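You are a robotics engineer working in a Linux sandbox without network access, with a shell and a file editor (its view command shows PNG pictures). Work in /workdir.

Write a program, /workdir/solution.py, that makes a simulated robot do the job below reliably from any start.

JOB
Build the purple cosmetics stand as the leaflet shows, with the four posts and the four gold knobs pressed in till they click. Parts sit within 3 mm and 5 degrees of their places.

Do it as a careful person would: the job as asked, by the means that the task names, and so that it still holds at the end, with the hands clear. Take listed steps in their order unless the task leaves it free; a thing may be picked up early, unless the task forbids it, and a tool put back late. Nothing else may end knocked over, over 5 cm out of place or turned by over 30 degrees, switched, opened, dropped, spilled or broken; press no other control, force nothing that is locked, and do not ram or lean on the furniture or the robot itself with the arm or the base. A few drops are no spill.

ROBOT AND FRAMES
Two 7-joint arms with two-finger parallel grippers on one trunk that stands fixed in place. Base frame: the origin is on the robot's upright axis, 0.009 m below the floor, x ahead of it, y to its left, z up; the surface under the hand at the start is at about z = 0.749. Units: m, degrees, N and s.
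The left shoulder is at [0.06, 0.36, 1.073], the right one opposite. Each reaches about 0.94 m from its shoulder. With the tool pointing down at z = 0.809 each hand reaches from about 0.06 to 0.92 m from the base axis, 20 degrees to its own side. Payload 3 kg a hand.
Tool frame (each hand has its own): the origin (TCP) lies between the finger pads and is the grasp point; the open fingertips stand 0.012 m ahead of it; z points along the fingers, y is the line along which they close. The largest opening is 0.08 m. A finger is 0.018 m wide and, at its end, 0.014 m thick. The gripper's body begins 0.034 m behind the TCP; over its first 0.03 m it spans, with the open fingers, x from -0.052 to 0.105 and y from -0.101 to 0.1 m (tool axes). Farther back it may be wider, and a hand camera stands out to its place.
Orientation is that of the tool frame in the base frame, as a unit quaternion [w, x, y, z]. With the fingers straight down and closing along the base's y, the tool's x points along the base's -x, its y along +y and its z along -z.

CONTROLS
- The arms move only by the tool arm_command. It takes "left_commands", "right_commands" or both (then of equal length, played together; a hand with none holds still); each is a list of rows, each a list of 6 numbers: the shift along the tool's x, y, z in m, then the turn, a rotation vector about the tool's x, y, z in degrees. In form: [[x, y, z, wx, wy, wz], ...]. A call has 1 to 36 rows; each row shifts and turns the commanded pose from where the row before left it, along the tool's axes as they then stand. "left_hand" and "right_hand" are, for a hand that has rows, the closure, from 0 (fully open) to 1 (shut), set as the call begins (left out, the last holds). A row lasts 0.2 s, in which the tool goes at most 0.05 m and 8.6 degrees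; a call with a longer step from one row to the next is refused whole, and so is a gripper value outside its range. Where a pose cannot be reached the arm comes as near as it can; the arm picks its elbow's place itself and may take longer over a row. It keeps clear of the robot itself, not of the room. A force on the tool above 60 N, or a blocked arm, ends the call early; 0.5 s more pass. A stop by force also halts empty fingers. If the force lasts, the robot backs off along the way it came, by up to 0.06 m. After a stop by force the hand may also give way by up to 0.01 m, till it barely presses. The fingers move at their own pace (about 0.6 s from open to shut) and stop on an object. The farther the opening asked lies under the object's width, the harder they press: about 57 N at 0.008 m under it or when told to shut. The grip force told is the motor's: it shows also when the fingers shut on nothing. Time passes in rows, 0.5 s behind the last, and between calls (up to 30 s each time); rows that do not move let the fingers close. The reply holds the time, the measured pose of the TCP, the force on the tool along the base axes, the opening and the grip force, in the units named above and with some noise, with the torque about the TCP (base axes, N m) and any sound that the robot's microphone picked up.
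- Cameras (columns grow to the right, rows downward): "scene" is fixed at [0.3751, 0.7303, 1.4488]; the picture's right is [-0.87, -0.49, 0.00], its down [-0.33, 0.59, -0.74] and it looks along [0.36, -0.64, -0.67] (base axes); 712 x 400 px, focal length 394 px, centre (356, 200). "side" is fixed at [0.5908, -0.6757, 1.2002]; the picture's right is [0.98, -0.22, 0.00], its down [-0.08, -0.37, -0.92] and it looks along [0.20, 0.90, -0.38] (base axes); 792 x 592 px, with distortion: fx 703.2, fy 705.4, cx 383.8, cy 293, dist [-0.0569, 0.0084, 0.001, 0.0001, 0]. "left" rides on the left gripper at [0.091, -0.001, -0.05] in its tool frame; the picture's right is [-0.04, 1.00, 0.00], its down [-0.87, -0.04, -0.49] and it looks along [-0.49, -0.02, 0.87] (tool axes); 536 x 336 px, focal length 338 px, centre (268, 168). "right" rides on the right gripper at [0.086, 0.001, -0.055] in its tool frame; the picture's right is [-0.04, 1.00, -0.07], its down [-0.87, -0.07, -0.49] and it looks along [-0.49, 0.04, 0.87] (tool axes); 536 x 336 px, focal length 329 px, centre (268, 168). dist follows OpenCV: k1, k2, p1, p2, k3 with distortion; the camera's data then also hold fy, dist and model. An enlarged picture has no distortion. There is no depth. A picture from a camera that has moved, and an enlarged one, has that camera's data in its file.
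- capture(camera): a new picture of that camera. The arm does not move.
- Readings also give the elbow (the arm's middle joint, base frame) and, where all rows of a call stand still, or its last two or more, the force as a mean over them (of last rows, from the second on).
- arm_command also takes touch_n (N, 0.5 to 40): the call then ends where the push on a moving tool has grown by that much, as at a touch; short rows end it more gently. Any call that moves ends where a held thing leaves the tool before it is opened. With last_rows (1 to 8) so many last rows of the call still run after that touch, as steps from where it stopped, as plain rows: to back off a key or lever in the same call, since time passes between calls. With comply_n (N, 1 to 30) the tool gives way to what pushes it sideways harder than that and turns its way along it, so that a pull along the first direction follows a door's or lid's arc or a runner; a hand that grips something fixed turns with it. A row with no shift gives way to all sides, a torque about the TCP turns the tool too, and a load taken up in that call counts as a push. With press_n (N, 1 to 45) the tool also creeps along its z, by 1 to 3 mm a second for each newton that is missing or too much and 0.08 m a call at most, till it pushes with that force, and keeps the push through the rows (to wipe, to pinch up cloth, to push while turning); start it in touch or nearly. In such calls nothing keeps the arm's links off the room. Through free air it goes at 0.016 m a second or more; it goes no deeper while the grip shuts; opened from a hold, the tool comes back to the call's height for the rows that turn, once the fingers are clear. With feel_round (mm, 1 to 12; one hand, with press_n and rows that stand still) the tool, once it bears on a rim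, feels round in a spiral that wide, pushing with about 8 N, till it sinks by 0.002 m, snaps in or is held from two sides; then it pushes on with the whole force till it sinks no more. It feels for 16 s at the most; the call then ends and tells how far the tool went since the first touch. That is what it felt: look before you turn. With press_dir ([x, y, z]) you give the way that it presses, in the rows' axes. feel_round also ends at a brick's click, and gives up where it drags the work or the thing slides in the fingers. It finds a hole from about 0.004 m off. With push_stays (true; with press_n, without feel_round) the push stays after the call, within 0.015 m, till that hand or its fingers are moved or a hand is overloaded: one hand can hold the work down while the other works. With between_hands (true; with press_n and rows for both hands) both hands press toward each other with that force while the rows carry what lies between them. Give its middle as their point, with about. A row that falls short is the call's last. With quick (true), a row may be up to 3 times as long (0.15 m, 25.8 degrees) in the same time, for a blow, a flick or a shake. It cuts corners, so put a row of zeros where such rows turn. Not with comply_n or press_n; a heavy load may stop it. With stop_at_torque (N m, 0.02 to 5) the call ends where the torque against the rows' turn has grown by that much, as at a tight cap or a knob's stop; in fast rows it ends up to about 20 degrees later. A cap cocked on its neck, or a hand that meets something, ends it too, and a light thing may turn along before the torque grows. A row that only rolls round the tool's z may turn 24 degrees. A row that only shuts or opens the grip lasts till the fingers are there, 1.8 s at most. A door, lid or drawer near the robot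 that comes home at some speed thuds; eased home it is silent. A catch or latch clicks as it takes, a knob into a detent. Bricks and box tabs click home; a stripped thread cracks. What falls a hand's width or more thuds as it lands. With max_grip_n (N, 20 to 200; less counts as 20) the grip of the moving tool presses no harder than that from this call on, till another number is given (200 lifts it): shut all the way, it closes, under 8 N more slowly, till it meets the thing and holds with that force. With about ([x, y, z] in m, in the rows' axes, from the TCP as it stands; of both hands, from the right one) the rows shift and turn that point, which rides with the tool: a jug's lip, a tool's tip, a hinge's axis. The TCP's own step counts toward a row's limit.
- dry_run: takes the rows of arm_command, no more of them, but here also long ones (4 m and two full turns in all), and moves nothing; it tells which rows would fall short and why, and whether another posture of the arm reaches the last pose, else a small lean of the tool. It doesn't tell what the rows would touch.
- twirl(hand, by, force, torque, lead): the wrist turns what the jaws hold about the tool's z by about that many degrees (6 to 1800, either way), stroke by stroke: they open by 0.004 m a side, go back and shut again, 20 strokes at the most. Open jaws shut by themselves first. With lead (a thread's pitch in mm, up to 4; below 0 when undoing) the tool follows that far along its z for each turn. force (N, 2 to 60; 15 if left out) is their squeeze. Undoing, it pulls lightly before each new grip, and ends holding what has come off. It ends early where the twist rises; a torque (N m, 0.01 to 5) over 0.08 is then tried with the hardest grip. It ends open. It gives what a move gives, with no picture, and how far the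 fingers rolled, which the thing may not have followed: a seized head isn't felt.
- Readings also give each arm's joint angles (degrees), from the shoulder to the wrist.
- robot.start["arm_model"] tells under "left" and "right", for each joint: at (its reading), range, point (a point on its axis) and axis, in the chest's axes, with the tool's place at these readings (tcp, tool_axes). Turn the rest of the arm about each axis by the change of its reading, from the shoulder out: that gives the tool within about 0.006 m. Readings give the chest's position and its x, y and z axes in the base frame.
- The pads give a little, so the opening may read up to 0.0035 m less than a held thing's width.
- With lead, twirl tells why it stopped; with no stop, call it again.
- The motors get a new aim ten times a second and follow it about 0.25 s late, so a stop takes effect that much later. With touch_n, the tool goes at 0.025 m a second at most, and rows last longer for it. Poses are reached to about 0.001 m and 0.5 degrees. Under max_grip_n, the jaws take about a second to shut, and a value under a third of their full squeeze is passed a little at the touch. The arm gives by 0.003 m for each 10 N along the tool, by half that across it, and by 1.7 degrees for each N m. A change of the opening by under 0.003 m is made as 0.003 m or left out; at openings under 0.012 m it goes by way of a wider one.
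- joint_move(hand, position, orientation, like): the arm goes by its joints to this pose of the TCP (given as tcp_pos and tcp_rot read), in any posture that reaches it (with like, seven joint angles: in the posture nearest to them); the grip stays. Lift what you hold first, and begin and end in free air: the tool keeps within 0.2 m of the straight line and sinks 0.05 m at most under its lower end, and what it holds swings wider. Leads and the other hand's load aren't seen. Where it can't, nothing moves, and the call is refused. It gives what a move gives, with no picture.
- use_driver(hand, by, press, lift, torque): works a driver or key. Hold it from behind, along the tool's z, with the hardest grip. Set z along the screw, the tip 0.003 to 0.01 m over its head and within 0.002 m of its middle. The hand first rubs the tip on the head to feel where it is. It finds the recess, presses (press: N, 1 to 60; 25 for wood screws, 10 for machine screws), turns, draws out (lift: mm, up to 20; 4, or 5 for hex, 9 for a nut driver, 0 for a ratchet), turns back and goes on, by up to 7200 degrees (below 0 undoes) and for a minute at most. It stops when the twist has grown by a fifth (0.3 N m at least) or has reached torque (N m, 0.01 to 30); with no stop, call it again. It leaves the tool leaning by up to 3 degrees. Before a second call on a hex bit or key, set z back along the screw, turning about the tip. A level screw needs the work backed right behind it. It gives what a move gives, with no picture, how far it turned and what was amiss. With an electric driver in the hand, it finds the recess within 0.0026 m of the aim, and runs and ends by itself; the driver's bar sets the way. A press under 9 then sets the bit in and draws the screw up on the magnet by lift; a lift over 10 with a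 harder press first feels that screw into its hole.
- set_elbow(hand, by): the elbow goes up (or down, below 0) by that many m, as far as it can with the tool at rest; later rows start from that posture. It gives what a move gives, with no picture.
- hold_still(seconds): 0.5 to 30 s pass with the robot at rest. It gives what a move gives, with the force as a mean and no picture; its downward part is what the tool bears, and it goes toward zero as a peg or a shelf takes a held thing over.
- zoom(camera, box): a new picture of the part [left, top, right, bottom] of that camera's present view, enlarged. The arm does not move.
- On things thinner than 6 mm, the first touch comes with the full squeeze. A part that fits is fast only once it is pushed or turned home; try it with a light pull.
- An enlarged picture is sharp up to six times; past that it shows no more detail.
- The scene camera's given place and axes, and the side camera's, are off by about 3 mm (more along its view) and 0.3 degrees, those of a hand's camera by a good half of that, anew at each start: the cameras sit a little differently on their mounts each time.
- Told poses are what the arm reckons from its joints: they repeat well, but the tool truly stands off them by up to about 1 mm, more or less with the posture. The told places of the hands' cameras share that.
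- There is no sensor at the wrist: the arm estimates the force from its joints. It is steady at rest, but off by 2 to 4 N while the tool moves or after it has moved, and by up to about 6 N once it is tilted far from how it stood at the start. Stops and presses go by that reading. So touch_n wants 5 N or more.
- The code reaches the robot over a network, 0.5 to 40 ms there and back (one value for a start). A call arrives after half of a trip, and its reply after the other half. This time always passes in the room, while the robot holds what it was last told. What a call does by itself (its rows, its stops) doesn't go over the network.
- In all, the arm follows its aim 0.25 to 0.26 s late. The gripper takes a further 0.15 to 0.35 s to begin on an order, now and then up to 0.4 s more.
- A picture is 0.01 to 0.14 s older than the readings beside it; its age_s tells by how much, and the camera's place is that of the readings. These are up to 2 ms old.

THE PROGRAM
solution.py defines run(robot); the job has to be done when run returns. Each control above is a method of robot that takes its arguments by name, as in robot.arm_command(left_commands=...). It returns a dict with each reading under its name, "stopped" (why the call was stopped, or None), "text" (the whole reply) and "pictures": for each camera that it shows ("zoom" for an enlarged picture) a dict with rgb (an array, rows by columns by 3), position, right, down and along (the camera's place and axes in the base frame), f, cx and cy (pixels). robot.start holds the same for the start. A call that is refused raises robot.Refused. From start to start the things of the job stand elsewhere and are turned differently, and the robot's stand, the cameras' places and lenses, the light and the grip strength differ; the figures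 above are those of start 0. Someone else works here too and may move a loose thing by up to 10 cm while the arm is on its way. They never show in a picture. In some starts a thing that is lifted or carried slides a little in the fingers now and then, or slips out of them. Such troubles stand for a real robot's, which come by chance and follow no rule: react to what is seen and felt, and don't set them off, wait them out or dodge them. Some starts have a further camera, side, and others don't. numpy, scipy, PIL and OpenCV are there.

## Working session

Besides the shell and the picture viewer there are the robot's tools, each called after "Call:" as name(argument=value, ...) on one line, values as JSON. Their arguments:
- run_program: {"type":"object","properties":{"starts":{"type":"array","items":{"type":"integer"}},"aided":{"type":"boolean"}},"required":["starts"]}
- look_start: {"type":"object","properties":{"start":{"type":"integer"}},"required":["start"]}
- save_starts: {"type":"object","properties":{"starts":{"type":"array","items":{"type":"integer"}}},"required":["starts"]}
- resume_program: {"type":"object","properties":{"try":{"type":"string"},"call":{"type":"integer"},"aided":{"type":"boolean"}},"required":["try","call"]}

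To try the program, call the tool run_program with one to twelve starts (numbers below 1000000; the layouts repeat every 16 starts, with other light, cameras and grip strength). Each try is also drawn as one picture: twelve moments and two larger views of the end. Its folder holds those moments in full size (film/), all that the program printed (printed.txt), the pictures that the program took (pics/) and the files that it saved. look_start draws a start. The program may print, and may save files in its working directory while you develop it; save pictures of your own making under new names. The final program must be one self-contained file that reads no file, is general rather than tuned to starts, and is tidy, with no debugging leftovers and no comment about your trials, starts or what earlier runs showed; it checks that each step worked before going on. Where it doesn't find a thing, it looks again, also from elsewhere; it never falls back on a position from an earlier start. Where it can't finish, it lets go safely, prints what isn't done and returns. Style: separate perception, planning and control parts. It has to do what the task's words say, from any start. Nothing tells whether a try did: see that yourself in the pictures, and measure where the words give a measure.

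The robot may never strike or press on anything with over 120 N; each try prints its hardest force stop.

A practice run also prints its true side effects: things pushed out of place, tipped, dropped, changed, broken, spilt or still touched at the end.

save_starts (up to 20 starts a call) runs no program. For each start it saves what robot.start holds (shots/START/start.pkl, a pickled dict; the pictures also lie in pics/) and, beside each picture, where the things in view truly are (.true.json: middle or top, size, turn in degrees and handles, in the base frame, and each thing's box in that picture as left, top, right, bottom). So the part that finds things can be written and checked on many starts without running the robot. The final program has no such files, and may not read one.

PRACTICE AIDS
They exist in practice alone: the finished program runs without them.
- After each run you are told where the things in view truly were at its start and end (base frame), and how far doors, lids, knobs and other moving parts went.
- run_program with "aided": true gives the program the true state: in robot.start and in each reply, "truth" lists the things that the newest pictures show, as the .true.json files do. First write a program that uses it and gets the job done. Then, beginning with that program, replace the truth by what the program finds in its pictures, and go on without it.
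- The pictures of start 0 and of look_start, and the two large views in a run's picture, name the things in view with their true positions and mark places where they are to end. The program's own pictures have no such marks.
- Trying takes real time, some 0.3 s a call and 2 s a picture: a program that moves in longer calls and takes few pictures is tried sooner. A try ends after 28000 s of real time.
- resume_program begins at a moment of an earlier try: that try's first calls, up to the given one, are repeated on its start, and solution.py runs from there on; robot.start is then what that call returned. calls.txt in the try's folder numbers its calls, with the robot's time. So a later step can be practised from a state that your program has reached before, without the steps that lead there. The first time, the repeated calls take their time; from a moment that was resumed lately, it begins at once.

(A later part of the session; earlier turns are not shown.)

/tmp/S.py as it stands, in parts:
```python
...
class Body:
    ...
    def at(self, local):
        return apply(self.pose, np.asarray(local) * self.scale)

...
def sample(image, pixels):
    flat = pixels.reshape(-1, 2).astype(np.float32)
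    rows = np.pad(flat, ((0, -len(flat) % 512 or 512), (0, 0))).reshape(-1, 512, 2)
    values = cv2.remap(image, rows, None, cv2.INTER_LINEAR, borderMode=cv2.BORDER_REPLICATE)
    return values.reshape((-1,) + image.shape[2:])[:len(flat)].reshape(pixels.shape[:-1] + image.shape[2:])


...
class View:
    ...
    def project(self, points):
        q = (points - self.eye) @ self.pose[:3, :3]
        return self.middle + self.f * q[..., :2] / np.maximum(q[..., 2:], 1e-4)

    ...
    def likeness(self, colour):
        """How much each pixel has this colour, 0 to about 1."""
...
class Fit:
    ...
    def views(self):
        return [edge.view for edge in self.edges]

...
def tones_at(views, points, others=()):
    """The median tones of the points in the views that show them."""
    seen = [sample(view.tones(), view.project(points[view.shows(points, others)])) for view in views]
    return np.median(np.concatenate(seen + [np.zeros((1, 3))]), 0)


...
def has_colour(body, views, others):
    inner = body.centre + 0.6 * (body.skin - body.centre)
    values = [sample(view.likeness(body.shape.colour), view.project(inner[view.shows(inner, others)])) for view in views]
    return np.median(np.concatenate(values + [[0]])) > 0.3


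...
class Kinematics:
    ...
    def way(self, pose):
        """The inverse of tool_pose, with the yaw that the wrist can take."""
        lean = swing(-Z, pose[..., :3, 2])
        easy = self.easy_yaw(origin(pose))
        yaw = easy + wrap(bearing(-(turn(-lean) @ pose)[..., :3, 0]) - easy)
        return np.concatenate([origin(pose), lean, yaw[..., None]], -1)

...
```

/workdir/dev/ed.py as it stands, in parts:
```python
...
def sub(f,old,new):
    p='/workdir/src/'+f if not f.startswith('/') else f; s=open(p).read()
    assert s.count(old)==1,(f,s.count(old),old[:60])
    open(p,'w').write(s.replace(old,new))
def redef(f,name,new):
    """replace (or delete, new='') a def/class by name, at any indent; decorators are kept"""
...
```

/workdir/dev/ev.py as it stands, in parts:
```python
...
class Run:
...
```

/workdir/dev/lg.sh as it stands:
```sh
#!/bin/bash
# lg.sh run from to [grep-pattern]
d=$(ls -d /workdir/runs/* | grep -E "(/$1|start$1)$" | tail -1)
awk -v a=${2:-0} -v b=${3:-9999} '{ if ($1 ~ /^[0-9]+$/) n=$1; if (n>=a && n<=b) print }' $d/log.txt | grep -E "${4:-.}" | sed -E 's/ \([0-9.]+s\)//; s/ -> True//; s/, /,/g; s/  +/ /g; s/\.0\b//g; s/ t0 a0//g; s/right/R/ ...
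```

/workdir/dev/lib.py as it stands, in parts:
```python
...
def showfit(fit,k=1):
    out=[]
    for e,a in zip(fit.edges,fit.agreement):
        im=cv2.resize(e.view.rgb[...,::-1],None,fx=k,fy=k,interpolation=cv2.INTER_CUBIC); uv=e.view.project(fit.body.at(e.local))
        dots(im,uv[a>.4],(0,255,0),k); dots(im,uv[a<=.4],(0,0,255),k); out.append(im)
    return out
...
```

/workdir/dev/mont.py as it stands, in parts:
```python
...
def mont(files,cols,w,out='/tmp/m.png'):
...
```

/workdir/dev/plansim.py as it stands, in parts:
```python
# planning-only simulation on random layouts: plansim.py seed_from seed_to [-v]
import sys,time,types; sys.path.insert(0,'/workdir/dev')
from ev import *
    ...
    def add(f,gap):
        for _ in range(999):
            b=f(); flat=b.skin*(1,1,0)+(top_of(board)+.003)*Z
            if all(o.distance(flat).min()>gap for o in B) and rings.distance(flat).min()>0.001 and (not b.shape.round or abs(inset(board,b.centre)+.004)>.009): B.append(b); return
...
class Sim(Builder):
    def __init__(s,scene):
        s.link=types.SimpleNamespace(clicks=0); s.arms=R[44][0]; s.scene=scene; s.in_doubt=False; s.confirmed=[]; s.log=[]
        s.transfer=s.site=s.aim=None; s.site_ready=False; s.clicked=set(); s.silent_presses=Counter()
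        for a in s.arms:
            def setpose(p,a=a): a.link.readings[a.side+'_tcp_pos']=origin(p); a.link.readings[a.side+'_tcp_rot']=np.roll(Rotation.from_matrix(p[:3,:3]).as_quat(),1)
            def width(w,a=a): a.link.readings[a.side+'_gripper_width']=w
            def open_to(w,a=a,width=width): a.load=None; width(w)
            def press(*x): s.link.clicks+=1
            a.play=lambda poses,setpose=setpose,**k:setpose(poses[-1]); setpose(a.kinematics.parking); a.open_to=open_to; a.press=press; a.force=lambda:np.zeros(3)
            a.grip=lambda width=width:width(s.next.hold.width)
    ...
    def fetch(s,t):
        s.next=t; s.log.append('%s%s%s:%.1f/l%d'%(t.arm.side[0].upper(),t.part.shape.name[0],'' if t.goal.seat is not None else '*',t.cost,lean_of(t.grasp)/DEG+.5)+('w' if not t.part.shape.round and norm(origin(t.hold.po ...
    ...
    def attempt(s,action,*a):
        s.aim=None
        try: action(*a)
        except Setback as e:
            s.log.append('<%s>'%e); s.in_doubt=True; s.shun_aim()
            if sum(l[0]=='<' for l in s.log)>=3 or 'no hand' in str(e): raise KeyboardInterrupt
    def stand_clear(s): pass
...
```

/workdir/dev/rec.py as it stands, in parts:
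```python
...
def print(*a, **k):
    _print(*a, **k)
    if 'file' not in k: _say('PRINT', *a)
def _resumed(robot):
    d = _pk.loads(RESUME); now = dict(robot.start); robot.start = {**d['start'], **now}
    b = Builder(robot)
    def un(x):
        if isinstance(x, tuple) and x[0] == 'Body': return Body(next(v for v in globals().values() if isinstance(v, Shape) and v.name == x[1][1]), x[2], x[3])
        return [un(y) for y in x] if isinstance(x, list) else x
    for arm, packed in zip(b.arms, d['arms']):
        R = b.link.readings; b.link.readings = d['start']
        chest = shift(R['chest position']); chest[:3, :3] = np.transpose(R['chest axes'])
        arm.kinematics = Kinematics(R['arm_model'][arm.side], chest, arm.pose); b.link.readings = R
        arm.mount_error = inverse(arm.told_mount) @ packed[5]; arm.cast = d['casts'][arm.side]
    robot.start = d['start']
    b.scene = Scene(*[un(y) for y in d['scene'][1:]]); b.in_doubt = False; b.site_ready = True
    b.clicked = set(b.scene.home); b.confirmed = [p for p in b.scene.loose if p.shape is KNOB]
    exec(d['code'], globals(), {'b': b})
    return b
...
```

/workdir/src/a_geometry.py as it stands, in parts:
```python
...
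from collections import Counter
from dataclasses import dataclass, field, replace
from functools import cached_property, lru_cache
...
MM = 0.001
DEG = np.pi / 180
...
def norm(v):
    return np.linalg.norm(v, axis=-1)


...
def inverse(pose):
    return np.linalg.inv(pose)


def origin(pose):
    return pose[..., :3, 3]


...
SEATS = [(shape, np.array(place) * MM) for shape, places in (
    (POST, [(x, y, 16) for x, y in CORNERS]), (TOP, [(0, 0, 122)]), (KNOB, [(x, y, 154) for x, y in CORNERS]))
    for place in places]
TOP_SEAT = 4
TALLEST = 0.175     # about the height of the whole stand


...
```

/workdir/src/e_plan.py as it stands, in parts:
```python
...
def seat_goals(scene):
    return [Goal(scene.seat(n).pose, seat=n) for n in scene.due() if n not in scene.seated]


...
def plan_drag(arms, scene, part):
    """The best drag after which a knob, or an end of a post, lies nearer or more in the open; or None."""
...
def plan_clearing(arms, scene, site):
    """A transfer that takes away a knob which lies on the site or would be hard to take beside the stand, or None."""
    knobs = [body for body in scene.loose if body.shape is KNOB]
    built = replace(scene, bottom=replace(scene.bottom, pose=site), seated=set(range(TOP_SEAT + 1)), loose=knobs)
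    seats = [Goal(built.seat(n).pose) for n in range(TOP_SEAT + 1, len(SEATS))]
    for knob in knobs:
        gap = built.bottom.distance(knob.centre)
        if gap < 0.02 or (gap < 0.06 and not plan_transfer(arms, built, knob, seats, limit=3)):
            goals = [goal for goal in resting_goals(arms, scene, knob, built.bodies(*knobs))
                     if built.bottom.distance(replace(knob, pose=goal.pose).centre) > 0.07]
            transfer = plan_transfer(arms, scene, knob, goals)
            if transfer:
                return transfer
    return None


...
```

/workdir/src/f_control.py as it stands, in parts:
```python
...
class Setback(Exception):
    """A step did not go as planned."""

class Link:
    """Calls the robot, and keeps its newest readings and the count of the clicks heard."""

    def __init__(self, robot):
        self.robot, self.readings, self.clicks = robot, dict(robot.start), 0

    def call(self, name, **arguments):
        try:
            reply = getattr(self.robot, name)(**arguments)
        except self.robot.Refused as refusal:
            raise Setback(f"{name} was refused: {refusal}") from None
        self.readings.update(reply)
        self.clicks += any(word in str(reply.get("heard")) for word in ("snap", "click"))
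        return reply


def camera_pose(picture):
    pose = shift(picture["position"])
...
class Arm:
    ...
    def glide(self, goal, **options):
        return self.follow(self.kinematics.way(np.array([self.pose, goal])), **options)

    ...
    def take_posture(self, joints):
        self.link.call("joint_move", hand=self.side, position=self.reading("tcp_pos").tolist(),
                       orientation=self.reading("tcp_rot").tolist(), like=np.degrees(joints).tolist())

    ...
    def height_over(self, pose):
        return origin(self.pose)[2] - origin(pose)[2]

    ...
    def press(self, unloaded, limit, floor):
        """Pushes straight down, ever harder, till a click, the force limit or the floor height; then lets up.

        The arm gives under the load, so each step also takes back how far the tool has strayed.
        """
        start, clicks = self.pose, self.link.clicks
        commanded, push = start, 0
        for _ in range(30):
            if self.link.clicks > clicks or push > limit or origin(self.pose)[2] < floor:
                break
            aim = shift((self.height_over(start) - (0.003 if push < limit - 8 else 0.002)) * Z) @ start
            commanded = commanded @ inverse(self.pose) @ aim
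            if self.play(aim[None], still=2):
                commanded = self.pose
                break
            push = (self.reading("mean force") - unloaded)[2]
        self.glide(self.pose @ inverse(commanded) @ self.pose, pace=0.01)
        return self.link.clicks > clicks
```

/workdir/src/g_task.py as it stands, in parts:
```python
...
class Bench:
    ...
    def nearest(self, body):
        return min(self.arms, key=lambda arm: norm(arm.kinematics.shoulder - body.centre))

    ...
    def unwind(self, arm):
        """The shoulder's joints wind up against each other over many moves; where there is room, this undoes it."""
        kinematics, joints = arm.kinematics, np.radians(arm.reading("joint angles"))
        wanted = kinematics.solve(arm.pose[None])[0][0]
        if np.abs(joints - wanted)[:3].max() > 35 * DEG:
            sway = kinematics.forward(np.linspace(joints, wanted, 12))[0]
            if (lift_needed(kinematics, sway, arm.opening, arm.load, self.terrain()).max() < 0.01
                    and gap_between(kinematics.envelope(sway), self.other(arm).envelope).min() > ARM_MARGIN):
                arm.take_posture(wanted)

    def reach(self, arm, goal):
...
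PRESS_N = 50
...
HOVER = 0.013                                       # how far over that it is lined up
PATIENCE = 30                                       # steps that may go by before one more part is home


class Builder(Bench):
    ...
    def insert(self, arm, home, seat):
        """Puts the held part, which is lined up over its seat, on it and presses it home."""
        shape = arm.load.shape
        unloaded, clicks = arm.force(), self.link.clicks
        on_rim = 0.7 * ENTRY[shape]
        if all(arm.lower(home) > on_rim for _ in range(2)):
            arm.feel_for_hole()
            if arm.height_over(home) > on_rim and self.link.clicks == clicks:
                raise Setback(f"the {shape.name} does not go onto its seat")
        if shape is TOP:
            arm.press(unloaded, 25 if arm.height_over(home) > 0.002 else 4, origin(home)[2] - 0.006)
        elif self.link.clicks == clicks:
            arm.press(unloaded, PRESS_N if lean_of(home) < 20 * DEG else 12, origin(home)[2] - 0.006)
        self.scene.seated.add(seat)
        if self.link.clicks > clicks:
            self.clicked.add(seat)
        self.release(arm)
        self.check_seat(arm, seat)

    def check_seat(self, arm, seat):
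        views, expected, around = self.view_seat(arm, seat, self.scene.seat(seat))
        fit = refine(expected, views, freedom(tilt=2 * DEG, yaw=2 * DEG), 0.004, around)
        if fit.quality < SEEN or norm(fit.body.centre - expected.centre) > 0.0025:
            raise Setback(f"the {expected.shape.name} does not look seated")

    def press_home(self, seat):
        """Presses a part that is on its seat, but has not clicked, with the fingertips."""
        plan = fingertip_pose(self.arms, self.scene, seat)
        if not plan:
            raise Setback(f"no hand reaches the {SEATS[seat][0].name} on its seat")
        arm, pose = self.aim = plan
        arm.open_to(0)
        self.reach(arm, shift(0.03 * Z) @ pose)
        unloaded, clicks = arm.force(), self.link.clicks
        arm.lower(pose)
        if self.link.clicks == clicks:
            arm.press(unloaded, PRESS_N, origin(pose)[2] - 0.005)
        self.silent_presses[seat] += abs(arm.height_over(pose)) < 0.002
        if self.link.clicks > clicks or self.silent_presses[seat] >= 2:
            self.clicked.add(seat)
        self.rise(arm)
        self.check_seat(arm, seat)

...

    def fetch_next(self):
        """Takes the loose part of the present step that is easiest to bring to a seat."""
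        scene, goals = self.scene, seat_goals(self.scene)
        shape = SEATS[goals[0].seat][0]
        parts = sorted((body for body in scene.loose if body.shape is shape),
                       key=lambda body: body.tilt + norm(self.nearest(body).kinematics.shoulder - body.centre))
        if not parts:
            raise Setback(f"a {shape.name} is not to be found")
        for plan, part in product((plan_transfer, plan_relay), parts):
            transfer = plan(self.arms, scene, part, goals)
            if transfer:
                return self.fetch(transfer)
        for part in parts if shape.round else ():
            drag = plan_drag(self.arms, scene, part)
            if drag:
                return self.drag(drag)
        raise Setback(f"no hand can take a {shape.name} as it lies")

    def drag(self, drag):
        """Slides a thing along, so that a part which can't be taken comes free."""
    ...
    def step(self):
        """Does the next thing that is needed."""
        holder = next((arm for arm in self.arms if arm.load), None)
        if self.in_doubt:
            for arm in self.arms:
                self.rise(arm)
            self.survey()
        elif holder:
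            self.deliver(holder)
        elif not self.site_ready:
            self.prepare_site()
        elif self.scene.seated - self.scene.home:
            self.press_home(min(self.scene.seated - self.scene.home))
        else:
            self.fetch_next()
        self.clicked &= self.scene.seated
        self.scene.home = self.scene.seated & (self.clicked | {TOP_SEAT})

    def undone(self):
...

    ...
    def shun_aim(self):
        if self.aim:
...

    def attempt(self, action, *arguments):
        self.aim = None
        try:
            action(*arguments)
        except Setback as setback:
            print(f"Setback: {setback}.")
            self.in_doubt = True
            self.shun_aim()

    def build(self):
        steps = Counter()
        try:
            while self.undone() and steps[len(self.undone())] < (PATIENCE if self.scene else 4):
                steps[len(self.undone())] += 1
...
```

```bash
cd /workdir; grep -oh "'heard': [^}]*" runs/0*/log.txt | sed -E "s/, 'the .*//" | sort | uniq -c; grep -l "pop" runs/*/log.txt; grep -h -B1 "press_home" runs/02*/log.txt | grep -o -E "(knob|post)@.*" | sed -E 's/@.*off/ /'; grep -h "'snap'" runs/02*/log.txt | sed -E 's/.*F \[[^,]*,[^,]*, ([-0-9.]*)\].*/\1/' | sort -n | awk '{printf "%d ", $1}'; grep -n "pop" -r runs/027_start10/calls.txt | head -3; sed -n 360,364p runs/027_start10/calls.txt
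```

```text
      1 'heard': 'pop'
    169 'heard': 'snap'
      9 'heard': 'thud'
runs/027_start10/log.txt
post  [0.3 0.9 1.6] scale 1.0274
knob  [-0.   0.1  1.1] scale 1.0265
post  [ 0.4 -0.1  1.4] scale 1.0274
knob  [-0.6 -0.3  1.4] scale 1.0274
post  [0.2 0.6 1.6] scale 1.0260
knob  [0.4 0.  1.2] scale 1.0260
post  [-0.1  0.8  1.5] scale 0.9367
knob  [-0.2 -0.1  1. ] scale 0.9367
knob  [-0.5  0.2  0.8] scale 0.9437
post  [-0.4  0.4  1.5] scale 1.0002
post  [-0.3  0.4  1.3] scale 1.0002
knob  [-0.1 -0.2  0.9] scale 0.9636
knob  [ 0.2 -0.3  1.2] scale 0.9965
knob  [-0.1 -0.7  1.1] scale 0.9965
knob  [ 0.2 -0.   1.4] scale 1.0015
post  [0.1 0.3 1.2] scale 1.0001
0 0 0 1 1 3 4 5 5 6 6 7 7 7 7 8 8 8 8 8 9 10 10 10 10 10 10 10 11 11 11 11 11 11 11 12 12 12 12 12 13 13 13 13 13 13 14 14 14 14 14 14 15 15 15 15 15 15 15 16 16 16 16 16 16 16 16 16 17 17 17 17 17 17 17 17 17 18 18 18 18 18 18 18 18 18 18 18 18 19 19 19 19 19 19 19 20 20 20 20 20 21 21 21 21 21 21 22 22 22 22 22 22 22 23 23 23 24 24 24 24 24 24 24 24 24 25 25 25 25 25 26 26 26 26 27 27 28 28 30 31 32 32 32 32 33 33 34 34 34 34 35 35 36 36 36 36 38 38 38 38 38 40 40 43 45 360 632.3 s arm_command
361 633.5 s arm_command
362 634.8 s arm_command
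363 636.4 s arm_command
364 637.9 s arm_command
```

```bash
cd /workdir; cat > /tmp/e.py <<'EOF'
import sys; sys.path.insert(0,'/workdir/dev')
from ed import *
redef('f_control.py','Link','''
class Link:
    """Calls the robot, keeps its newest readings and counts the clicks heard; a pop is a click undone."""

    def __init__(self, robot):
        self.robot, self.readings, self.clicks = robot, dict(robot.start), 0

    def call(self, name, **arguments):
        try:
            reply = getattr(self.robot, name)(**arguments)
        except self.robot.Refused as refusal:
            raise Setback(f"{name} was refused: {refusal}") from None
        self.readings.update(reply)
        heard = str(reply.get("heard"))
        self.clicks += heard.count("snap") + heard.count("click") - heard.count("pop")
        return reply
''')
sub('a_geometry.py','from dataclasses','from contextlib import suppress\nfrom dataclasses')
sub('a_geometry.py','TOP_SEAT = 4\n','TOP_SEAT = 4\nKNOB_SEATS = range(TOP_SEAT + 1, len(SEATS))\n')
sub('e_plan.py','for n in range(TOP_SEAT + 1, len(SEATS))]','for n in KNOB_SEATS]')
sub('g_task.py','''                arm.take_posture(wanted)
''','''                with suppress(Setback):
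                    arm.take_posture(wanted)
''')
sub('g_task.py','''PATIENCE = 30                                       # steps that may go by before one more part is home
''','''PROUD = 0.75 * MM                                   # a post or knob that stands higher than this may not be fast
CLICKS = len(SEATS) - 1                             # all but the top shelf click
PATIENCE = 40                                       # steps to get one more part home; a failed one counts thrice
''')
sub('g_task.py','''else 12, origin(home)[2] - 0.006)''','''else 12, origin(home)[2] - 0.002)''')
sub('g_task.py','''            raise Setback(f"the {expected.shape.name} does not look seated")
''','''            raise Setback(f"the {expected.shape.name} does not look seated")
        if (fit.body.centre - expected.centre)[2] > PROUD:
            self.clicked.discard(seat)
''')
sub('g_task.py','''            arm.press(unloaded, PRESS_N, origin(pose)[2] - 0.005)
        self.silent_presses[seat] += abs(arm.height_over(pose)) < 0.002
        if self.link.clicks > clicks or self.silent_presses[seat] >= 2:
            self.clicked.add(seat)
''','''            arm.press(unloaded, PRESS_N + 5 * self.silent_presses[seat], origin(pose)[2] - 0.005)
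        if self.link.clicks > clicks:
            self.clicked.add(seat)
        elif abs(arm.height_over(pose)) < 0.002:
            self.silent_presses[seat] += 1
''')
sub('g_task.py','''        self.clicked &= self.scene.seated
        self.scene.home = self.scene.seated & (self.clicked | {TOP_SEAT})
''','''        self.take_stock()

    def take_stock(self):
        """A part is home once it has clicked, or has twice borne the full force without going any deeper.

        If clicks are missing in the end, each knob is pressed once more, and with it its post.
        """
        scene, presses = self.scene, self.silent_presses
        self.clicked &= scene.seated
        scene.home = {seat for seat in scene.seated if seat in self.clicked or seat == TOP_SEAT or presses[seat] >= 2}
        if len(scene.home) == len(SEATS) and self.link.clicks < CLICKS:
            scene.home -= {seat for seat in KNOB_SEATS if not presses[seat]}
''')
redef('g_task.py','attempt','''
    def attempt(self, action, *arguments):
        """Returns whether the action went as planned."""
        self.aim = None
        try:
            action(*arguments)
        except Setback as setback:
            print(f"Setback: {setback}.")
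            self.in_doubt = True
            self.shun_aim()
            return False
        return True
''')
redef('g_task.py','build','''
    def report(self):
        missing = ", ".join(f"{count} x {name}" for name, count in Counter(self.undone()).items())
        if missing:
            return f"Not done; still to be put on and pressed home: {missing}."
        if self.link.clicks < CLICKS:
            return f"All parts are on and were pressed hard, but only {self.link.clicks} of {CLICKS} clicked."
        return "The stand is built."

    def build(self):
        steps = Counter()
        try:
            while (left := len(self.undone())) and steps[left] < (PATIENCE if self.scene else PATIENCE / 4):
                steps[left] += 1 if self.attempt(self.step) else 3
        finally:
            self.stand_clear()
            print(self.report())
''')
redef('g_task.py','fetch_next','''
    def fetch_next(self):
        """Takes a loose part of the present step: one that has fallen while seats are to choose from, else a near one."""
        scene, goals = self.scene, seat_goals(self.scene)
        shape = SEATS[goals[0].seat][0]
        parts = sorted((body for body in scene.loose if body.shape is shape),
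                       key=lambda body: norm(self.nearest(body).kinematics.shoulder - body.centre))
        if not parts:
            raise Setback(f"a {shape.name} is not to be found")
        for plan, part in sorted(product((plan_transfer, plan_relay), parts), key=lambda way: way[1].tilt < 30 * DEG):
            transfer = plan(self.arms, scene, part, goals)
            if transfer:
                return self.fetch(transfer)
        for part in parts if shape.round else ():
            drag = plan_drag(self.arms, scene, part)
            if drag:
                return self.drag(drag)
        raise Setback(f"no hand can take a {shape.name} as it lies")
''')
sub('f_control.py','''        self.glide(self.pose @ inverse(commanded) @ self.pose, pace=0.01)
        return self.link.clicks > clicks
''','''        self.glide(self.pose @ inverse(commanded) @ self.pose, pace=0.01)
''')
sub('/workdir/dev/plansim.py',"        try: action(*a)\n","        try: action(*a); return True\n")
sub('/workdir/dev/plansim.py',"clicks=0)","clicks=8)")
sub('/workdir/dev/rec.py',"    b.clicked = set(b.scene.home);","    b.link.clicks = len(b.scene.home - {TOP_SEAT}); b.clicked = set(b.scene.home);")
EOF
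python /tmp/e.py; cat dev/sum.py; dev/mk.sh "{('post',1):0.6, ('post',3):0.3, ('top shelf',1):0.5, ('knob',1):0.7, ('knob',3):1.0}"
```

```text
# compact summary of runs: sum.py first_run_number
import sys,glob,re,os
for d in sorted(glob.glob('/workdir/runs/*')):
    n=int(os.path.basename(d).split('_')[0])
    if n<int(sys.argv[1]) or (len(sys.argv)>2 and n>int(sys.argv[2])) or not os.path.exists(d+'/log.txt'): continue
    L=open(d+'/log.txt').read(); q={}
    for m in re.finditer(r'#(\d+) (\w+) .*?Fit\(q([\d.]+) n\[.*?\] (\w+)',L): q.setdefault(m[2][-5:]+':'+m[4][:4],[]).append((float(m[3]),m[1]))
    print(os.path.basename(d),' '.join('%s %.2f#%s'%(k,*min(v)) for k,v in q.items() if min(v)[0]<.55),'| setbacks at',re.findall(r'^ *(\d+) .*PRINT Setback',L,re.M),'snaps',L.count("snap"),'thuds',L.count('thud'),'feel',L.count('feel_for_hole'),'tip',L.count('press_home'),'setdown',L.count('set_down'),'cpu',re.findall(r'cpu (\d+)',L))
  2268 total
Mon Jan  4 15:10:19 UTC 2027
```

```bash
cd /workdir; sed -i "s/'thuds',L.count('thud'),/'pops',L.count('pop'),'thuds',L.count('thud'),/" dev/sum.py
```

```text
(no output)
```

Call:
run_program(starts=[3,6,10,11,12])

```text
start 3: the program ran to its end; ended at 1207 s after 570 calls; force stops 0; side effects: none; picture: runs/029_start3/film.png
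truly, at the start (base frame, m): bottom shelf middle [0.625, 0.167, 0.771], turned 23.0 degrees; top shelf middle [0.722, 0.376, 0.771], turned -177.0 degrees; stand post middle [0.723, -0.046, 0.831], turned 177.0 degrees; stand post middle [0.819, -0.059, 0.831], turned -32.0 degrees; stand post middle [0.757, -0.115, 0.831], turned 63.0 degrees; stand post middle [0.824, -0.09, 0.831], turned -61.0 degrees; post knob middle [0.588, 0.038, 0.767], turned 98.0 degrees; post knob middle [0.845, -0.244, 0.753], turned -137.0 degrees; post knob middle [0.662, 0.016, 0.767], turned -91.0 degrees; post knob middle [0.689, -0.259, 0.753], turned -152.0 degrees; stand board middle [0.735, 0.12, 0.754], turned -84.0 degrees
truly, at the end (base frame, m): bottom shelf middle [0.644, 0.056, 0.771], turned 91.0 degrees; top shelf middle [0.644, 0.056, 0.897], turned -89.0 degrees; stand post middle [0.703, -0.04, 0.847], turned -176.0 degrees; stand post middle [0.7, 0.153, 0.847], turned -103.0 degrees; stand post middle [0.588, -0.042, 0.847], turned 42.0 degrees; stand post middle [0.585, 0.151, 0.847], turned -38.0 degrees; post knob middle [0.7, 0.153, 0.926], turned 153.0 degrees; post knob middle [0.703, -0.04, 0.926], turned -106.0 degrees; post knob middle [0.588, -0.042, 0.926], turned -91.0 degrees; post knob middle [0.585, 0.151, 0.926], turned -114.0 degrees
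Setback: the knob slipped out of the left hand.
Setback: the post slipped out of the right hand.
Setback: the post slipped out of the right hand.
Setback: the top shelf slipped out of the left hand.
Setback: the knob slipped out of the right hand.
The stand is built.

start 6: the program ran to its end; ended at 1654 s after 570 calls; force stops 0; side effects: cr post3 on the floor; picture: runs/029_start6/film.png
truly, at the start (base frame, m): bottom shelf middle [0.779, -0.004, 0.765], turned -92.0 degrees; top shelf middle [0.756, 0.225, 0.765], turned 20.0 degrees; stand post middle [0.771, -0.188, 0.825], turned -22.0 degrees; stand post middle [0.86, -0.206, 0.825], turned 152.0 degrees; stand post middle [0.761, -0.239, 0.825], turned -146.0 degrees; stand post middle [0.831, -0.249, 0.825], turned -59.0 degrees; post knob middle [0.678, -0.255, 0.761], turned 114.0 degrees; post knob middle [0.614, -0.12, 0.761], turned 75.0 degrees; post knob middle [0.598, -0.007, 0.761], turned 114.0 degrees; post knob middle [0.624, -0.305, 0.761], turned -62.0 degrees; stand board middle [0.764, -0.024, 0.748], turned -88.0 degrees
truly, at the end (base frame, m): bottom shelf middle [0.72, -0.025, 0.765], turned -61.0 degrees; top shelf middle [0.756, 0.225, 0.765], turned 20.0 degrees; stand post middle [0.716, -0.137, 0.841], turned -13.0 degrees; stand post middle [0.817, -0.082, 0.841], turned 137.0 degrees; stand post middle [0.353, 0.023, 0.004], turned -84.0 degrees; stand post middle [0.624, 0.032, 0.841], turned -65.0 degrees; post knob middle [0.678, -0.255, 0.761], turned 114.0 degrees; post knob middle [0.624, -0.154, 0.761], turned 102.0 degrees; post knob middle [0.598, -0.007, 0.761], turned 114.0 degrees; post knob middle [0.624, -0.305, 0.761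], turned -62.0 degrees
Setback: the post slipped out of the right hand.
Setback: the post slipped out of the right hand.
Setback: a post is not to be found.
Setback: a post is not to be found.
Setback: a post is not to be found.
Setback: a post is not to be found.
Setback: a post is not to be found.
Setback: a post is not to be found.
Setback: a post is not to be found.
Setback: a post is not to be found.
Setback: a post is not to be found.
Setback: a post is not to be found.
Not done; still to be put on and pressed home: 1 x post, 1 x top shelf, 4 x knob.

start 10: the program ran to its end; ended at 1149 s after 575 calls; force stops 0; side effects: none; picture: runs/029_start10/film.png
truly, at the start (base frame, m): bottom shelf middle [0.667, -0.019, 0.764], turned -12.0 degrees; top shelf middle [0.672, 0.219, 0.764], turned -170.0 degrees; stand post middle [0.703, -0.125, 0.82], turned 98.0 degrees; stand post middle [0.799, -0.127, 0.82], turned 43.0 degrees; stand post middle [0.746, -0.188, 0.82], turned 61.0 degrees; stand post middle [0.786, -0.187, 0.82], turned 138.0 degrees; post knob middle [0.659, -0.22, 0.76], turned -94.0 degrees; post knob middle [0.907, -0.262, 0.746], turned -129.0 degrees; post knob middle [0.627, -0.145, 0.76], turned 108.0 degrees; post knob middle [0.691, -0.241, 0.76], turned -65.0 degrees; stand board middle [0.707, 0.019, 0.747], turned -84.0 degrees
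truly, at the end (base frame, m): bottom shelf middle [0.688, 0.046, 0.764], turned -10.0 degrees; top shelf middle [0.688, 0.046, 0.881], turned 170.0 degrees; stand post middle [0.59, 0.008, 0.835], turned 101.0 degrees; stand post middle [0.787, 0.084, 0.835], turned 2.0 degrees; stand post middle [0.769, -0.022, 0.835], turned 78.0 degrees; stand post middle [0.608, 0.114, 0.835], turned 122.0 degrees; post knob middle [0.608, 0.114, 0.908], turned -110.0 degrees; post knob middle [0.769, -0.022, 0.908], turned 117.0 degrees; post knob middle [0.787, 0.084, 0.908], turned -19.0 degrees; post knob middle [0.59, 0.008, 0.908], turned -45.0 degrees
Setback: the post slipped out of the right hand.
Setback: the post slipped out of the right hand.
Setback: the top shelf slipped out of the left hand.
Setback: the knob slipped out of the right hand.
Setback: the knob slipped out of the right hand.
The stand is built.

start 11: the program ran to its end; ended at 1581 s after 577 calls; force stops 0; side effects: none; picture: runs/029_start11/film.png
truly, at the start (base frame, m): bottom shelf middle [0.784, -0.051, 0.761], turned -135.0 degrees; top shelf middle [0.753, 0.211, 0.761], turned 47.0 degrees; stand post middle [0.759, -0.187, 0.817], turned 77.0 degrees; stand post middle [0.859, -0.195, 0.817], turned -126.0 degrees; stand post middle [0.761, -0.277, 0.817], turned 60.0 degrees; stand post middle [0.854, -0.264, 0.817], turned -64.0 degrees; post knob middle [0.611, -0.233, 0.757], turned -154.0 degrees; post knob middle [0.891, -0.267, 0.757], turned -71.0 degrees; post knob middle [0.628, -0.068, 0.757], turned 153.0 degrees; post knob middle [0.707, -0.352, 0.744], turned 87.0 degrees
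truly, at the end (base frame, m): bottom shelf middle [0.714, -0.047, 0.761], turned 96.0 degrees; top shelf middle [0.753, 0.211, 0.761], turned 48.0 degrees; stand post middle [0.828, -0.215, 0.754], turned 39.0 degrees; stand post middle [0.758, 0.049, 0.833], turned -92.0 degrees; stand post middle [0.67, -0.144, 0.833], turned 78.0 degrees; stand post middle [0.65, 0.037, 0.833], turned 62.0 degrees; post knob middle [0.624, -0.236, 0.757], turned -152.0 degrees; post knob middle [0.905, -0.263, 0.757], turned -69.0 degrees; post knob middle [0.656, -0.299, 0.757], turned 159.0 degrees; post knob middle [0.707, -0.352, 0.744], turned 87.0 degrees
Setback: the knob slipped out of the right hand.
Setback: the post slipped out of the right hand.
Setback: the post slipped out of the right hand.
Setback: the post slipped out of the right hand.
Setback: a post is not to be found.
Setback: a post is not to be found.
Setback: a post is not to be found.
Setback: a post is not to be found.
Setback: a post is not to be found.
Setback: a post is not to be found.
Setback: a post is not to be found.
Setback: a post is not to be found.
Setback: a post is not to be found.
Setback: a post is not to be found.
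Not done; still to be put on and pressed home: 1 x post, 1 x top shelf, 4 x knob.

start 12: the program ran to its end; ended at 1355 s after 644 calls; force stops 0; side effects: none; picture: runs/029_start12/film.png
truly, at the start (base frame, m): bottom shelf middle [0.681, -0.157, 0.779], turned -106.0 degrees; top shelf middle [0.749, 0.047, 0.779], turned -4.0 degrees; stand post middle [0.715, -0.365, 0.839], turned -140.0 degrees; stand post middle [0.796, -0.348, 0.839], turned -83.0 degrees; stand post middle [0.706, -0.409, 0.839], turned 83.0 degrees; stand post middle [0.8, -0.4, 0.839], turned 36.0 degrees; post knob middle [0.563, -0.269, 0.775], turned 41.0 degrees; post knob middle [0.843, -0.446, 0.775], turned -111.0 degrees; post knob middle [0.62, -0.376, 0.775], turned -65.0 degrees; post knob middle [0.528, -0.473, 0.761], turned 133.0 degrees; stand board middle [0.733, -0.175, 0.762], turned -97.0 degrees; perfume box middle [0.671, -0.747, 0.768], turned -144.0 degrees
truly, at the end (base frame, m): bottom shelf middle [0.681, -0.161, 0.779], turned -105.0 degrees; top shelf middle [0.681, -0.161, 0.905], turned 75.0 degrees; stand post middle [0.6, -0.238, 0.855], turned -30.0 degrees; stand post middle [0.651, -0.053, 0.855], turned -117.0 degrees; stand post middle [0.71, -0.269, 0.855], turned 98.0 degrees; stand post middle [0.762, -0.083, 0.855], turned 101.0 degrees; post knob middle [0.762, -0.083, 0.933], turned 55.0 degrees; post knob middle [0.71, -0.269, 0.933], turned -42.0 degrees; post knob middle [0.6, -0.238, 0.933], turned -38.0 degrees; post knob middle [0.651, -0.053, 0.933], turned -71.0 degrees; perfume box middle [0.671, -0.747, 0.768], turned -144.0 degrees
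Setback: the post slipped out of the right hand.
Setback: the post slipped out of the right hand.
Setback: the top shelf slipped out of the left hand.
Setback: the knob slipped out of the right hand.
Setback: the right hand met something on its way to the knob.
Setback: the right hand met something on its way to the knob.
Setback: the knob slipped out of the right hand.
Setback: the knob slipped out of the right hand.
The stand is built.
```

```bash
cd /workdir; python dev/sum.py 29; W=170 dev/lg.sh 029_start11 0 330 "fetch|PRINT|drag|inspect|  -> (post)|fallen|standing|closely post|DROP" | grep -v "inspect knob" | cut -c1-200; echo; W=250 dev/lg.sh 029_start12 0 999 | grep -B7 "met something" | cut -c1-250
```

```text
029_start10  | setbacks at ['73', '133', '265', '333', '404'] snaps 8 pops 0 thuds 2 feel 0 tip 3 setdown 0 cpu ['148']
029_start11 track:post 0.44#59 osely:post 0.21#207 | setbacks at ['67', '138', '189', '215', '362', '383', '406', '435', '456', '479', '505', '530', '552', '574'] snaps 3 pops 0 thuds 0 feel 0 tip 0 setdown 1 cpu ['457']
029_start12 osely:knob 0.21#96 track:bott 0.51#62 _hand:knob 0.52#131 | setbacks at ['67', '119', '241', '308', '385', '449', '479', '512'] snaps 8 pops 0 thuds 2 feel 0 tip 4 setdown 0 cpu ['224']
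029_start3  | setbacks at ['70', '179', '232', '364', '432'] snaps 8 pops 0 thuds 0 feel 0 tip 1 setdown 2 cpu ['195']
029_start6 osely:post 0.20#256 | setbacks at ['109', '191', '287', '315', '345', '373', '402', '432', '459', '481', '512', '540'] snaps 3 pops 0 thuds 2 feel 0 tip 0 setdown 1 cpu ['508']
 38 102 #4 standing_posts board@[771.7,-53.4,739.1] t0 a-92.7 -> [762,-275,818] [854,-263,818] [859,-194,818] [759,-185,818]
 53 143.9 fetch Transfer(c1.24 R knob@[628.5,-68,757.5] hold[0,0,16] pitch15 op37 grasp P[628.5,-68,761.8] l15 y30 goal [646,-388,732] seat None)
 65 187.3 TEST DROP
 67 190.7 PRINT Setback: the knob slipped out of the R hand.
 79 218.1 #15 standing_posts board@[771.7,-53.4,739.1] t0 a-92.7 -> [759,-186,818] [761,-275,818] [855,-263,818] [859,-194,818]
 83 230.8 fetch Transfer(c3.74 R bottom shelf@[785.2,-49.4,761.3] t0 a45.1 hold[0,0,23] pitch8 op20 grasp P[785.2,-49.4,768.8] l7.5 y135.1 goal [705,-49,746] seat None)
 124 323.3 #24 standing_posts board@[771.7,-53.4,739.1] t0 a-92.7 -> [761,-275,818] [759,-185,818] [854,-262,818] [859,-194,818]
 124 323.3 fetch Transfer(c0.00 R post@[761.1,-274.6,817.6] hold[0,0,121.2] pitch0 op27 grasp P[761.1,-274.6,867.1] l0 y52.5 goal [644,39,761] seat 2)
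 136 349 TEST DROP
 138 352.8 PRINT Setback: the post slipped out of the R hand.
 147 370.8 #29 standing_posts board@[771.7,-53.4,739.1] t0 a-92.7 -> [854,-263,818] [759,-185,818] [691,-86,818] [859,-194,818]
 147 370.8 fetch Transfer(c0.00 R post@[690.7,-86.2,817.6] hold[0,0,121.2] pitch0 op27 grasp P[690.7,-86.2,867.1] l0 y67.5 goal [661,-143,761] seat 3)
 175 419.5 fetch Transfer(c0.01 R post@[759.2,-185.4,817.6] hold[0,0,121.2] pitch0 op27 grasp P[759.2,-185.4,867.1] l0 y37.5 goal [768,-132,761] seat 0)
 187 439.6 TEST DROP
 189 443.2 PRINT Setback: the post slipped out of the R hand.
 199 466.2 #42 standing_posts board@[771.7,-53.4,739.1] t0 a-92.7 -> [859,-194,818] [854,-264,818]
 199 466.2 #43 fallen_posts board@[771.7,-53.4,739.1] t0 a-92.7 -> [800,-205,754] [953,-156,740]
 199 466.2 inspect post@[800.3,-204.8,753.6] t89.8 a-40.6
 203 480 #44 fit_closely post@[800.3,-204.8,753.6] t89.8 a-40.6 board@[771.7,-53.4,739.1] t0 a-92.7 -> Fit(q0.81 n[284,224] post@[800.5,-207,754.9] t90.1 a-40.5)
 203 480 -> post@[800.5,-207,754.9] t90.1 a-40.5
 203 480 fetch Transfer(c0.13 R post@[854.3,-264,817.6] hold[0,0,121.2] pitch15 op27 grasp P[854.3,-264,867.1] l15 y37.5 goal [646,41,761] seat 2)
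 215 506.6 PRINT Setback: the post slipped out of the R hand.
 224 524.5 #52 standing_posts board@[771.7,-53.4,739.1] t0 a-92.7 -> [856,-266,818] [859,-194,818]
 224 524.5 #53 fallen_posts board@[771.7,-53.4,739.1] t0 a-92.7 -> [801,-206,753] [952,-152,741]
 224 524.5 fetch Transfer(c0.17 R post@[856.3,-266.2,817.6] hold[0,0,121.2] pitch15 op27 grasp P[856.3,-266.2,867.1] l15 y-7.5 goal [646,40,761] seat 2)
 257 585 fetch Transfer(c0.19 R post@[859.1,-194.1,817.6] hold[0,0,121.2] pitch15 op27 grasp P[859.1,-194.1,867.1] l15 y15 goal [753,49,761] seat 1)
 298 650.4 #80 plan_drag post@[800.5,-207,754.9] t90.1 a-40.5 -> Drag(R op12 P[719.2,-170.8,763.2] l30 y-90 by [43,0,0])
 298 650.4 drag Drag(R op12 P[719.2,-170.8,763.2] l30 y-90 by [43,0,0])
 320 706 #82 standing_posts board@[771.7,-53.4,739.1] t0 a-92.7 -> 
 320 706 #83 fallen_posts board@[771.7,-53.4,739.1] t0 a-92.7 -> 

 377 791.6 #81 plan_transfer knob@[619.3,-376.5,776.5] -> Transfer(c0.90 R knob@[619.3,-376.5,776.5] hold[0,0,16] pitch15 op39 grasp P[619.3,-376.5,780.2] l15 y120 goal [651,-52,922] seat 5)
 377 791.6 fetch Transfer(c0.90 R knob@[619.3,-376.5,776.5] hold[0,0,16] pitch15 op39 grasp P[619.3,-376.5,780.2] l15 y120 goal [651,-52,922] seat 5)
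 379 799 travel R P[627,-389.9,838.2] l15 y120
 380 799 #82 track knob@[619.3,-376.5,776.5] -> Fit(q0.67 n[160] knob@[618.2,-375.5,776.5] t0 a139.6)
 381 800.8 travel R P[618.2,-375.5,780.2] l15 y120
 385 806.4 . arm_command R [0.6182,-0.3758,0.8005] F [1.1,-1.7,0.5] w 0.039 0 {'stopped': 'stopped in row 12 (R hand): the force on the tool changed by as mu'}
 385 806.4 lower R P[618.2,-375.5,780.2] l15 y120 -> 0.0203
 385 806.4 PRINT Setback: the R hand met something on its way to the knob.
--
 442 969.5 #101 plan_transfer knob@[620,-375.8,776.5] -> Transfer(c0.30 R knob@[620,-375.8,776.5] hold[0,0,16] pitch15 op39 grasp P[620,-375.8,780.2] l15 y-22.5 goal [600,-238,922] seat 6)
 442 969.5 fetch Transfer(c0.30 R knob@[620,-375.8,776.5] hold[0,0,16] pitch15 op39 grasp P[620,-375.8,780.2] l15 y-22.5 goal [600,-238,922] seat 6)
 444 980.2 travel R P[634.4,-381.8,838.2] l15 y-22.5
 445 980.2 #102 track knob@[620,-375.8,776.5] -> Fit(q0.84 n[256] knob@[619.9,-376.6,776.5] t0 a129.7)
 446 981.8 travel R P[619.9,-376.6,780.2] l15 y-22.5
 449 990 . arm_command R [0.6204,-0.3771,0.8023] F [0.8,-1.8,0] w 0.0387 0 {'stopped': 'stopped in row 11 (R hand): the force on the tool changed by as mu'}
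 449 990 lower R P[619.9,-376.6,780.2] l15 y-22.5 -> 0.0221
 449 990 PRINT Setback: the R hand met something on its way to the knob.
```

```bash
cd /workdir; W=250 dev/lg.sh 029_start12 450 482 | cut -c1-200;  W=170 dev/lg.sh 029_start11 320 410 "PRINT|inspect|fallen|closely post" | cut -c1-200 | sed 's/board@[^>]*>/>/'; cd dev; cat > /tmp/t.py <<'EOF'
import sys,time; sys.path.insert(0,'/workdir/dev')
from ev import *
r=Run('029_start12'); ims=[]
for n in (82,102): ims+=showfit(r.call(n),2)
r=Run('029_start11'); views,board,others=r[83]
for v in views[:4]: ims.append(v.rgb[...,::-1])
mont(ims,3,536)
EOF
python /tmp/t.py
```

```text
 450 993.9 survey 
 452 999.8 travel R P[540.2,-181.8,1241.1] l3.2 y0.1
 455 1006.2 travel L P[357.3,-39.9,1113.4] l33.3 y-20.6
 457 1012.2 travel R P[735.6,-545.6,1135.1] l3.2 y100.1
 458 1012.2 #103 find_stand -> Scene(bottom shelf@[680.6,-160.4,780.6] t0 a74.4 seated[0,1,2,3,4,8] home[0,1,2,3,4,8]
 )
 458 1012.2 #104 likely_knobs board@[732.7,-174.5,757] t0 a-96.7 -> [844,-447,777] [619,-376,777] [636,-360,777] [935,-600,773] [746,-195,891] [844,-492,759] [771,295,762]
 458 1012.2 inspect knob@[619.3,-376.5,776.5]
 459 1017.4 travel R P[655.5,-539.6,1038.6] l11.1 y100.1
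 461 1023.8 travel R P[524.1,-349.7,1071.2] l3.2 y-19.9
 462 1023.8 #105 fit_closely knob@[619.3,-376.5,776.5] board@[732.7,-174.5,757] t0 a-96.7 -> Fit(q0.81 n[208,223] knob@[619.2,-376.7,776] t0.1 a163.5)
 462 1023.8 -> knob@[619.2,-376.7,776.5]
 462 1023.8 inspect knob@[636,-360.3,776.5]
 463 1027.8 travel R P[555.8,-302.5,1071.2] l3.2 y-39.9
 465 1035.6 travel R P[691.7,-442,1071.2] l3.2 y120.1
 466 1035.6 #106 fit_closely knob@[636,-360.3,776.5] board@[732.7,-174.5,757] t0 a-96.7 -> Fit(q0.81 n[225,225] knob@[636.2,-360.3,776.4] t0.1 a174.1)
 466 1035.6 -> knob@[636.2,-360.3,776.5]
 466 1035.6 #107 plan_transfer knob@[619.2,-376.7,776.5] -> Transfer(c0.74 R knob@[619.2,-376.7,776.5] hold[0,0,16] pitch0 op39 grasp P[619.2,-376.7,780.2] l0 y37.5 goal [600,-238,922] seat 6)
 466 1035.6 fetch Transfer(c0.74 R knob@[619.2,-376.7,776.5] hold[0,0,16] pitch0 op39 grasp P[619.2,-376.7,780.2] l0 y37.5 goal [600,-238,922] seat 6)
 468 1044.9 travel R P[619.2,-376.7,840.2] l0 y37.5
 469 1044.9 #108 track knob@[619.2,-376.7,776.5] -> Fit(q0.81 n[216] knob@[619.5,-375.6,776.5] t0 a144.5)
 470 1046.5 travel R P[619.5,-375.6,780.2] l0 y37.5
 473 1052.3 lower R P[619.5,-375.6,780.2] l0 y37.5 -> 0.0005
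 474 1054.4 . arm_command R [0.6195,-0.3755,0.7807] F [-0.72,-1.08,0.77] w 0.0217 15.7 
 475 1055.5 . arm_command R [0.6195,-0.3755,0.7807] F [-0.73,-1.08,0.77] w 0.021 53.7 
 476 1057.3 deliver R
 477 1060.4 travel R P[599.6,-237.6,938.2] l0 y59.4
 477 1060.4 TEST DROP
 479 1064.8 . arm_command R [0.6003,-0.2369,0.9808] F [-0.24,-1.41,-0.31] w 0 29 
 479 1064.8 PRINT Setback: the knob slipped out of the R hand.
 479 1064.8 survey 
 481 1070.5 travel R P[540.2,-181.8,1241.1] l3.2 y0.1
 320 706 #83 fallen_posts > 
 320 706 inspect knob@[656.9,-297.4,757.5]
 324 720.5 inspect knob@[905.6,-261.1,757.5]
 327 729.2 inspect knob@[707.8,-349.3,743.9]
 331 739.3 inspect knob@[624.1,-233.5,757.5]
 340 769.6 #91 fallen_posts > [828,-214,760] [957,-157,755]
 340 769.6 inspect post@[828.5,-213.9,760.3] t92 a129.3
 342 769.6 #92 fit_closely post@[828.5,-213.9,760.3] t92 a129.3 > Fit(q0.29 n[318,318] post@[830.4,-213.6,758.6] t89 a-51.1)
 346 782.7 #93 fit_closely post@[828.5,-213.9,760.3] t92 a129.3 > Fit(q0.49 n[303,303,261,318] post@[828.1,-215.4,757.2] t87.2 a-52.5
 346 782.7 inspect post@[957.3,-157.5,754.8] t90.7 a-96.2
 350 788.2 #94 fit_closely post@[957.3,-157.5,754.8] t90.7 a-96.2 > Fit(q0.29 n[286,254] post@[948.5,-155.8,770.3] t91.4 a-97.3)
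 353 791 #95 fit_closely post@[957.3,-157.5,754.8] t90.7 a-96.2 > Fit(q0.23 n[281,249,317,278] post@[951.8,-157.5,762] t91.8 a-97.1)
 357 801.3 #99 fallen_posts > [828,-214,760]
 362 821.5 #103 fallen_posts > 
 362 821.5 PRINT Setback: a post is not to be found.
 370 848 #107 fallen_posts > 
 375 864 #111 fallen_posts > 
 379 878.7 #115 fallen_posts > 
 383 896.7 #119 fallen_posts > 
 383 896.7 PRINT Setback: a post is not to be found.
 392 926.5 #123 fallen_posts > 
 396 941.9 #127 fallen_posts > 
 401 964.3 #131 fallen_posts > 
 406 985.5 #135 fallen_posts > 
 406 985.5 PRINT Setback: a post is not to be found.
```

View /tmp/m.png

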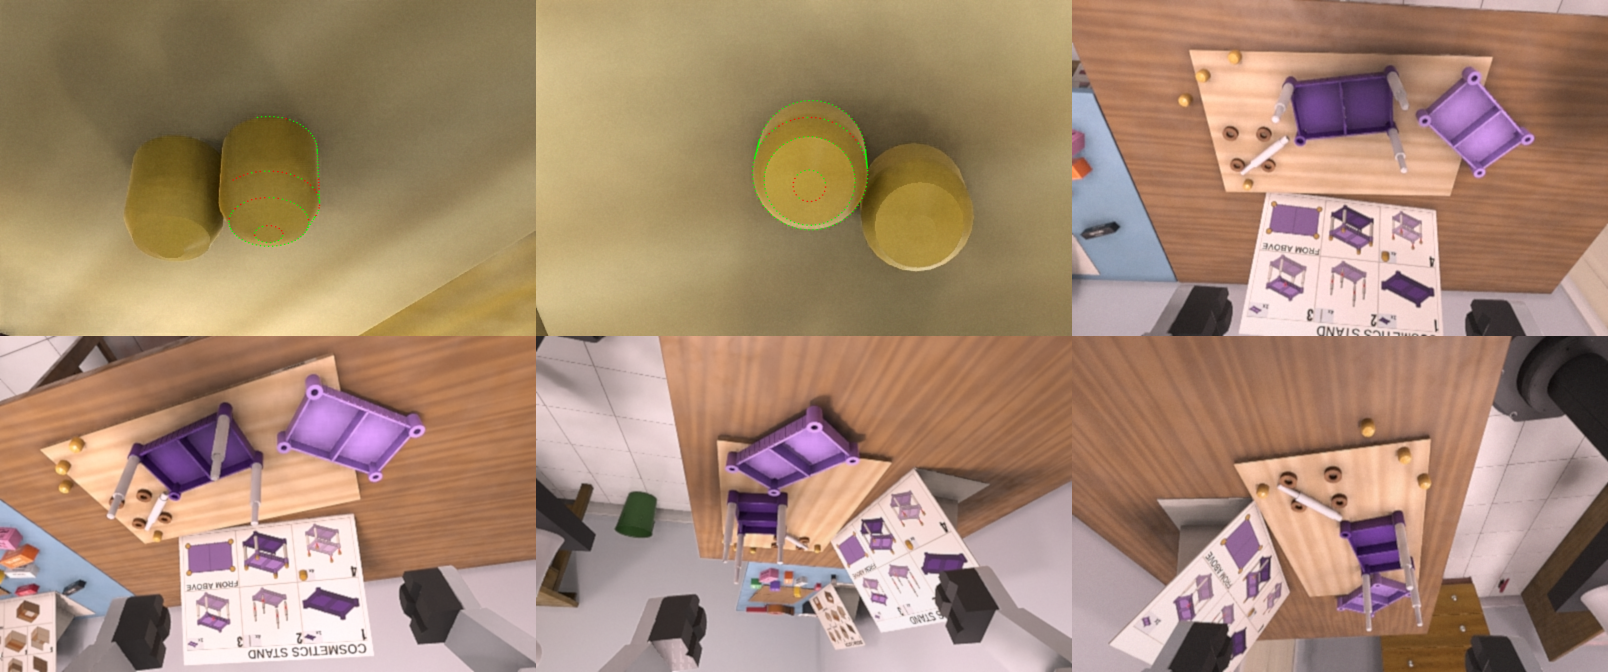

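```bash
cd /workdir/dev; cat > /tmp/t.py <<'EOF'
import sys,time; sys.path.insert(0,'/workdir/dev')
from ev import *
r=Run('029_start11'); f=r.call(93); ims=showfit(f,1); part,views,board,others=r[93]
print(f.quality,f.body.centre,f.body.axis,has_colour(f.body,views,others))
for v in views[:2]+r[83][0][::3]: ims.append(cv2.cvtColor((v.likeness('white')*255).astype(np.uint8),cv2.COLOR_GRAY2BGR)); print(v.cast,tones_at([v],f.body.at(np.linspace(.03,.1,8)[:,None]*Z)), sample(v.rgb,v.project(f.body.centre+np.array([[0,0,0],[.03,.03,0]]))).tolist())
mont(ims,3,536)
EOF
python /tmp/t.py
```

```text
0.48682732394434636 [ 0.8281 -0.2154  0.7572] [ 0.6079 -0.7925  0.049 ] True
(0.24303184390068056, 0.17356383144855497) [-0.1668 -0.1668  5.4768] [[254, 236, 238], [255, 208, 161]]
(0.24303184390068056, 0.17356383144855497) [-0.1633 -0.1702  5.4308] [[243, 225, 226], [247, 198, 154]]
(0.24303184390068056, 0.17356383144855497) [-0.1713 -0.1908  5.4926] [[255, 239, 243], [235, 182, 147]]
(0.24303184390068056, 0.17356383144855497) [-0.146  -0.1903  5.4218] [[248, 223, 229], [236, 180, 146]]
```

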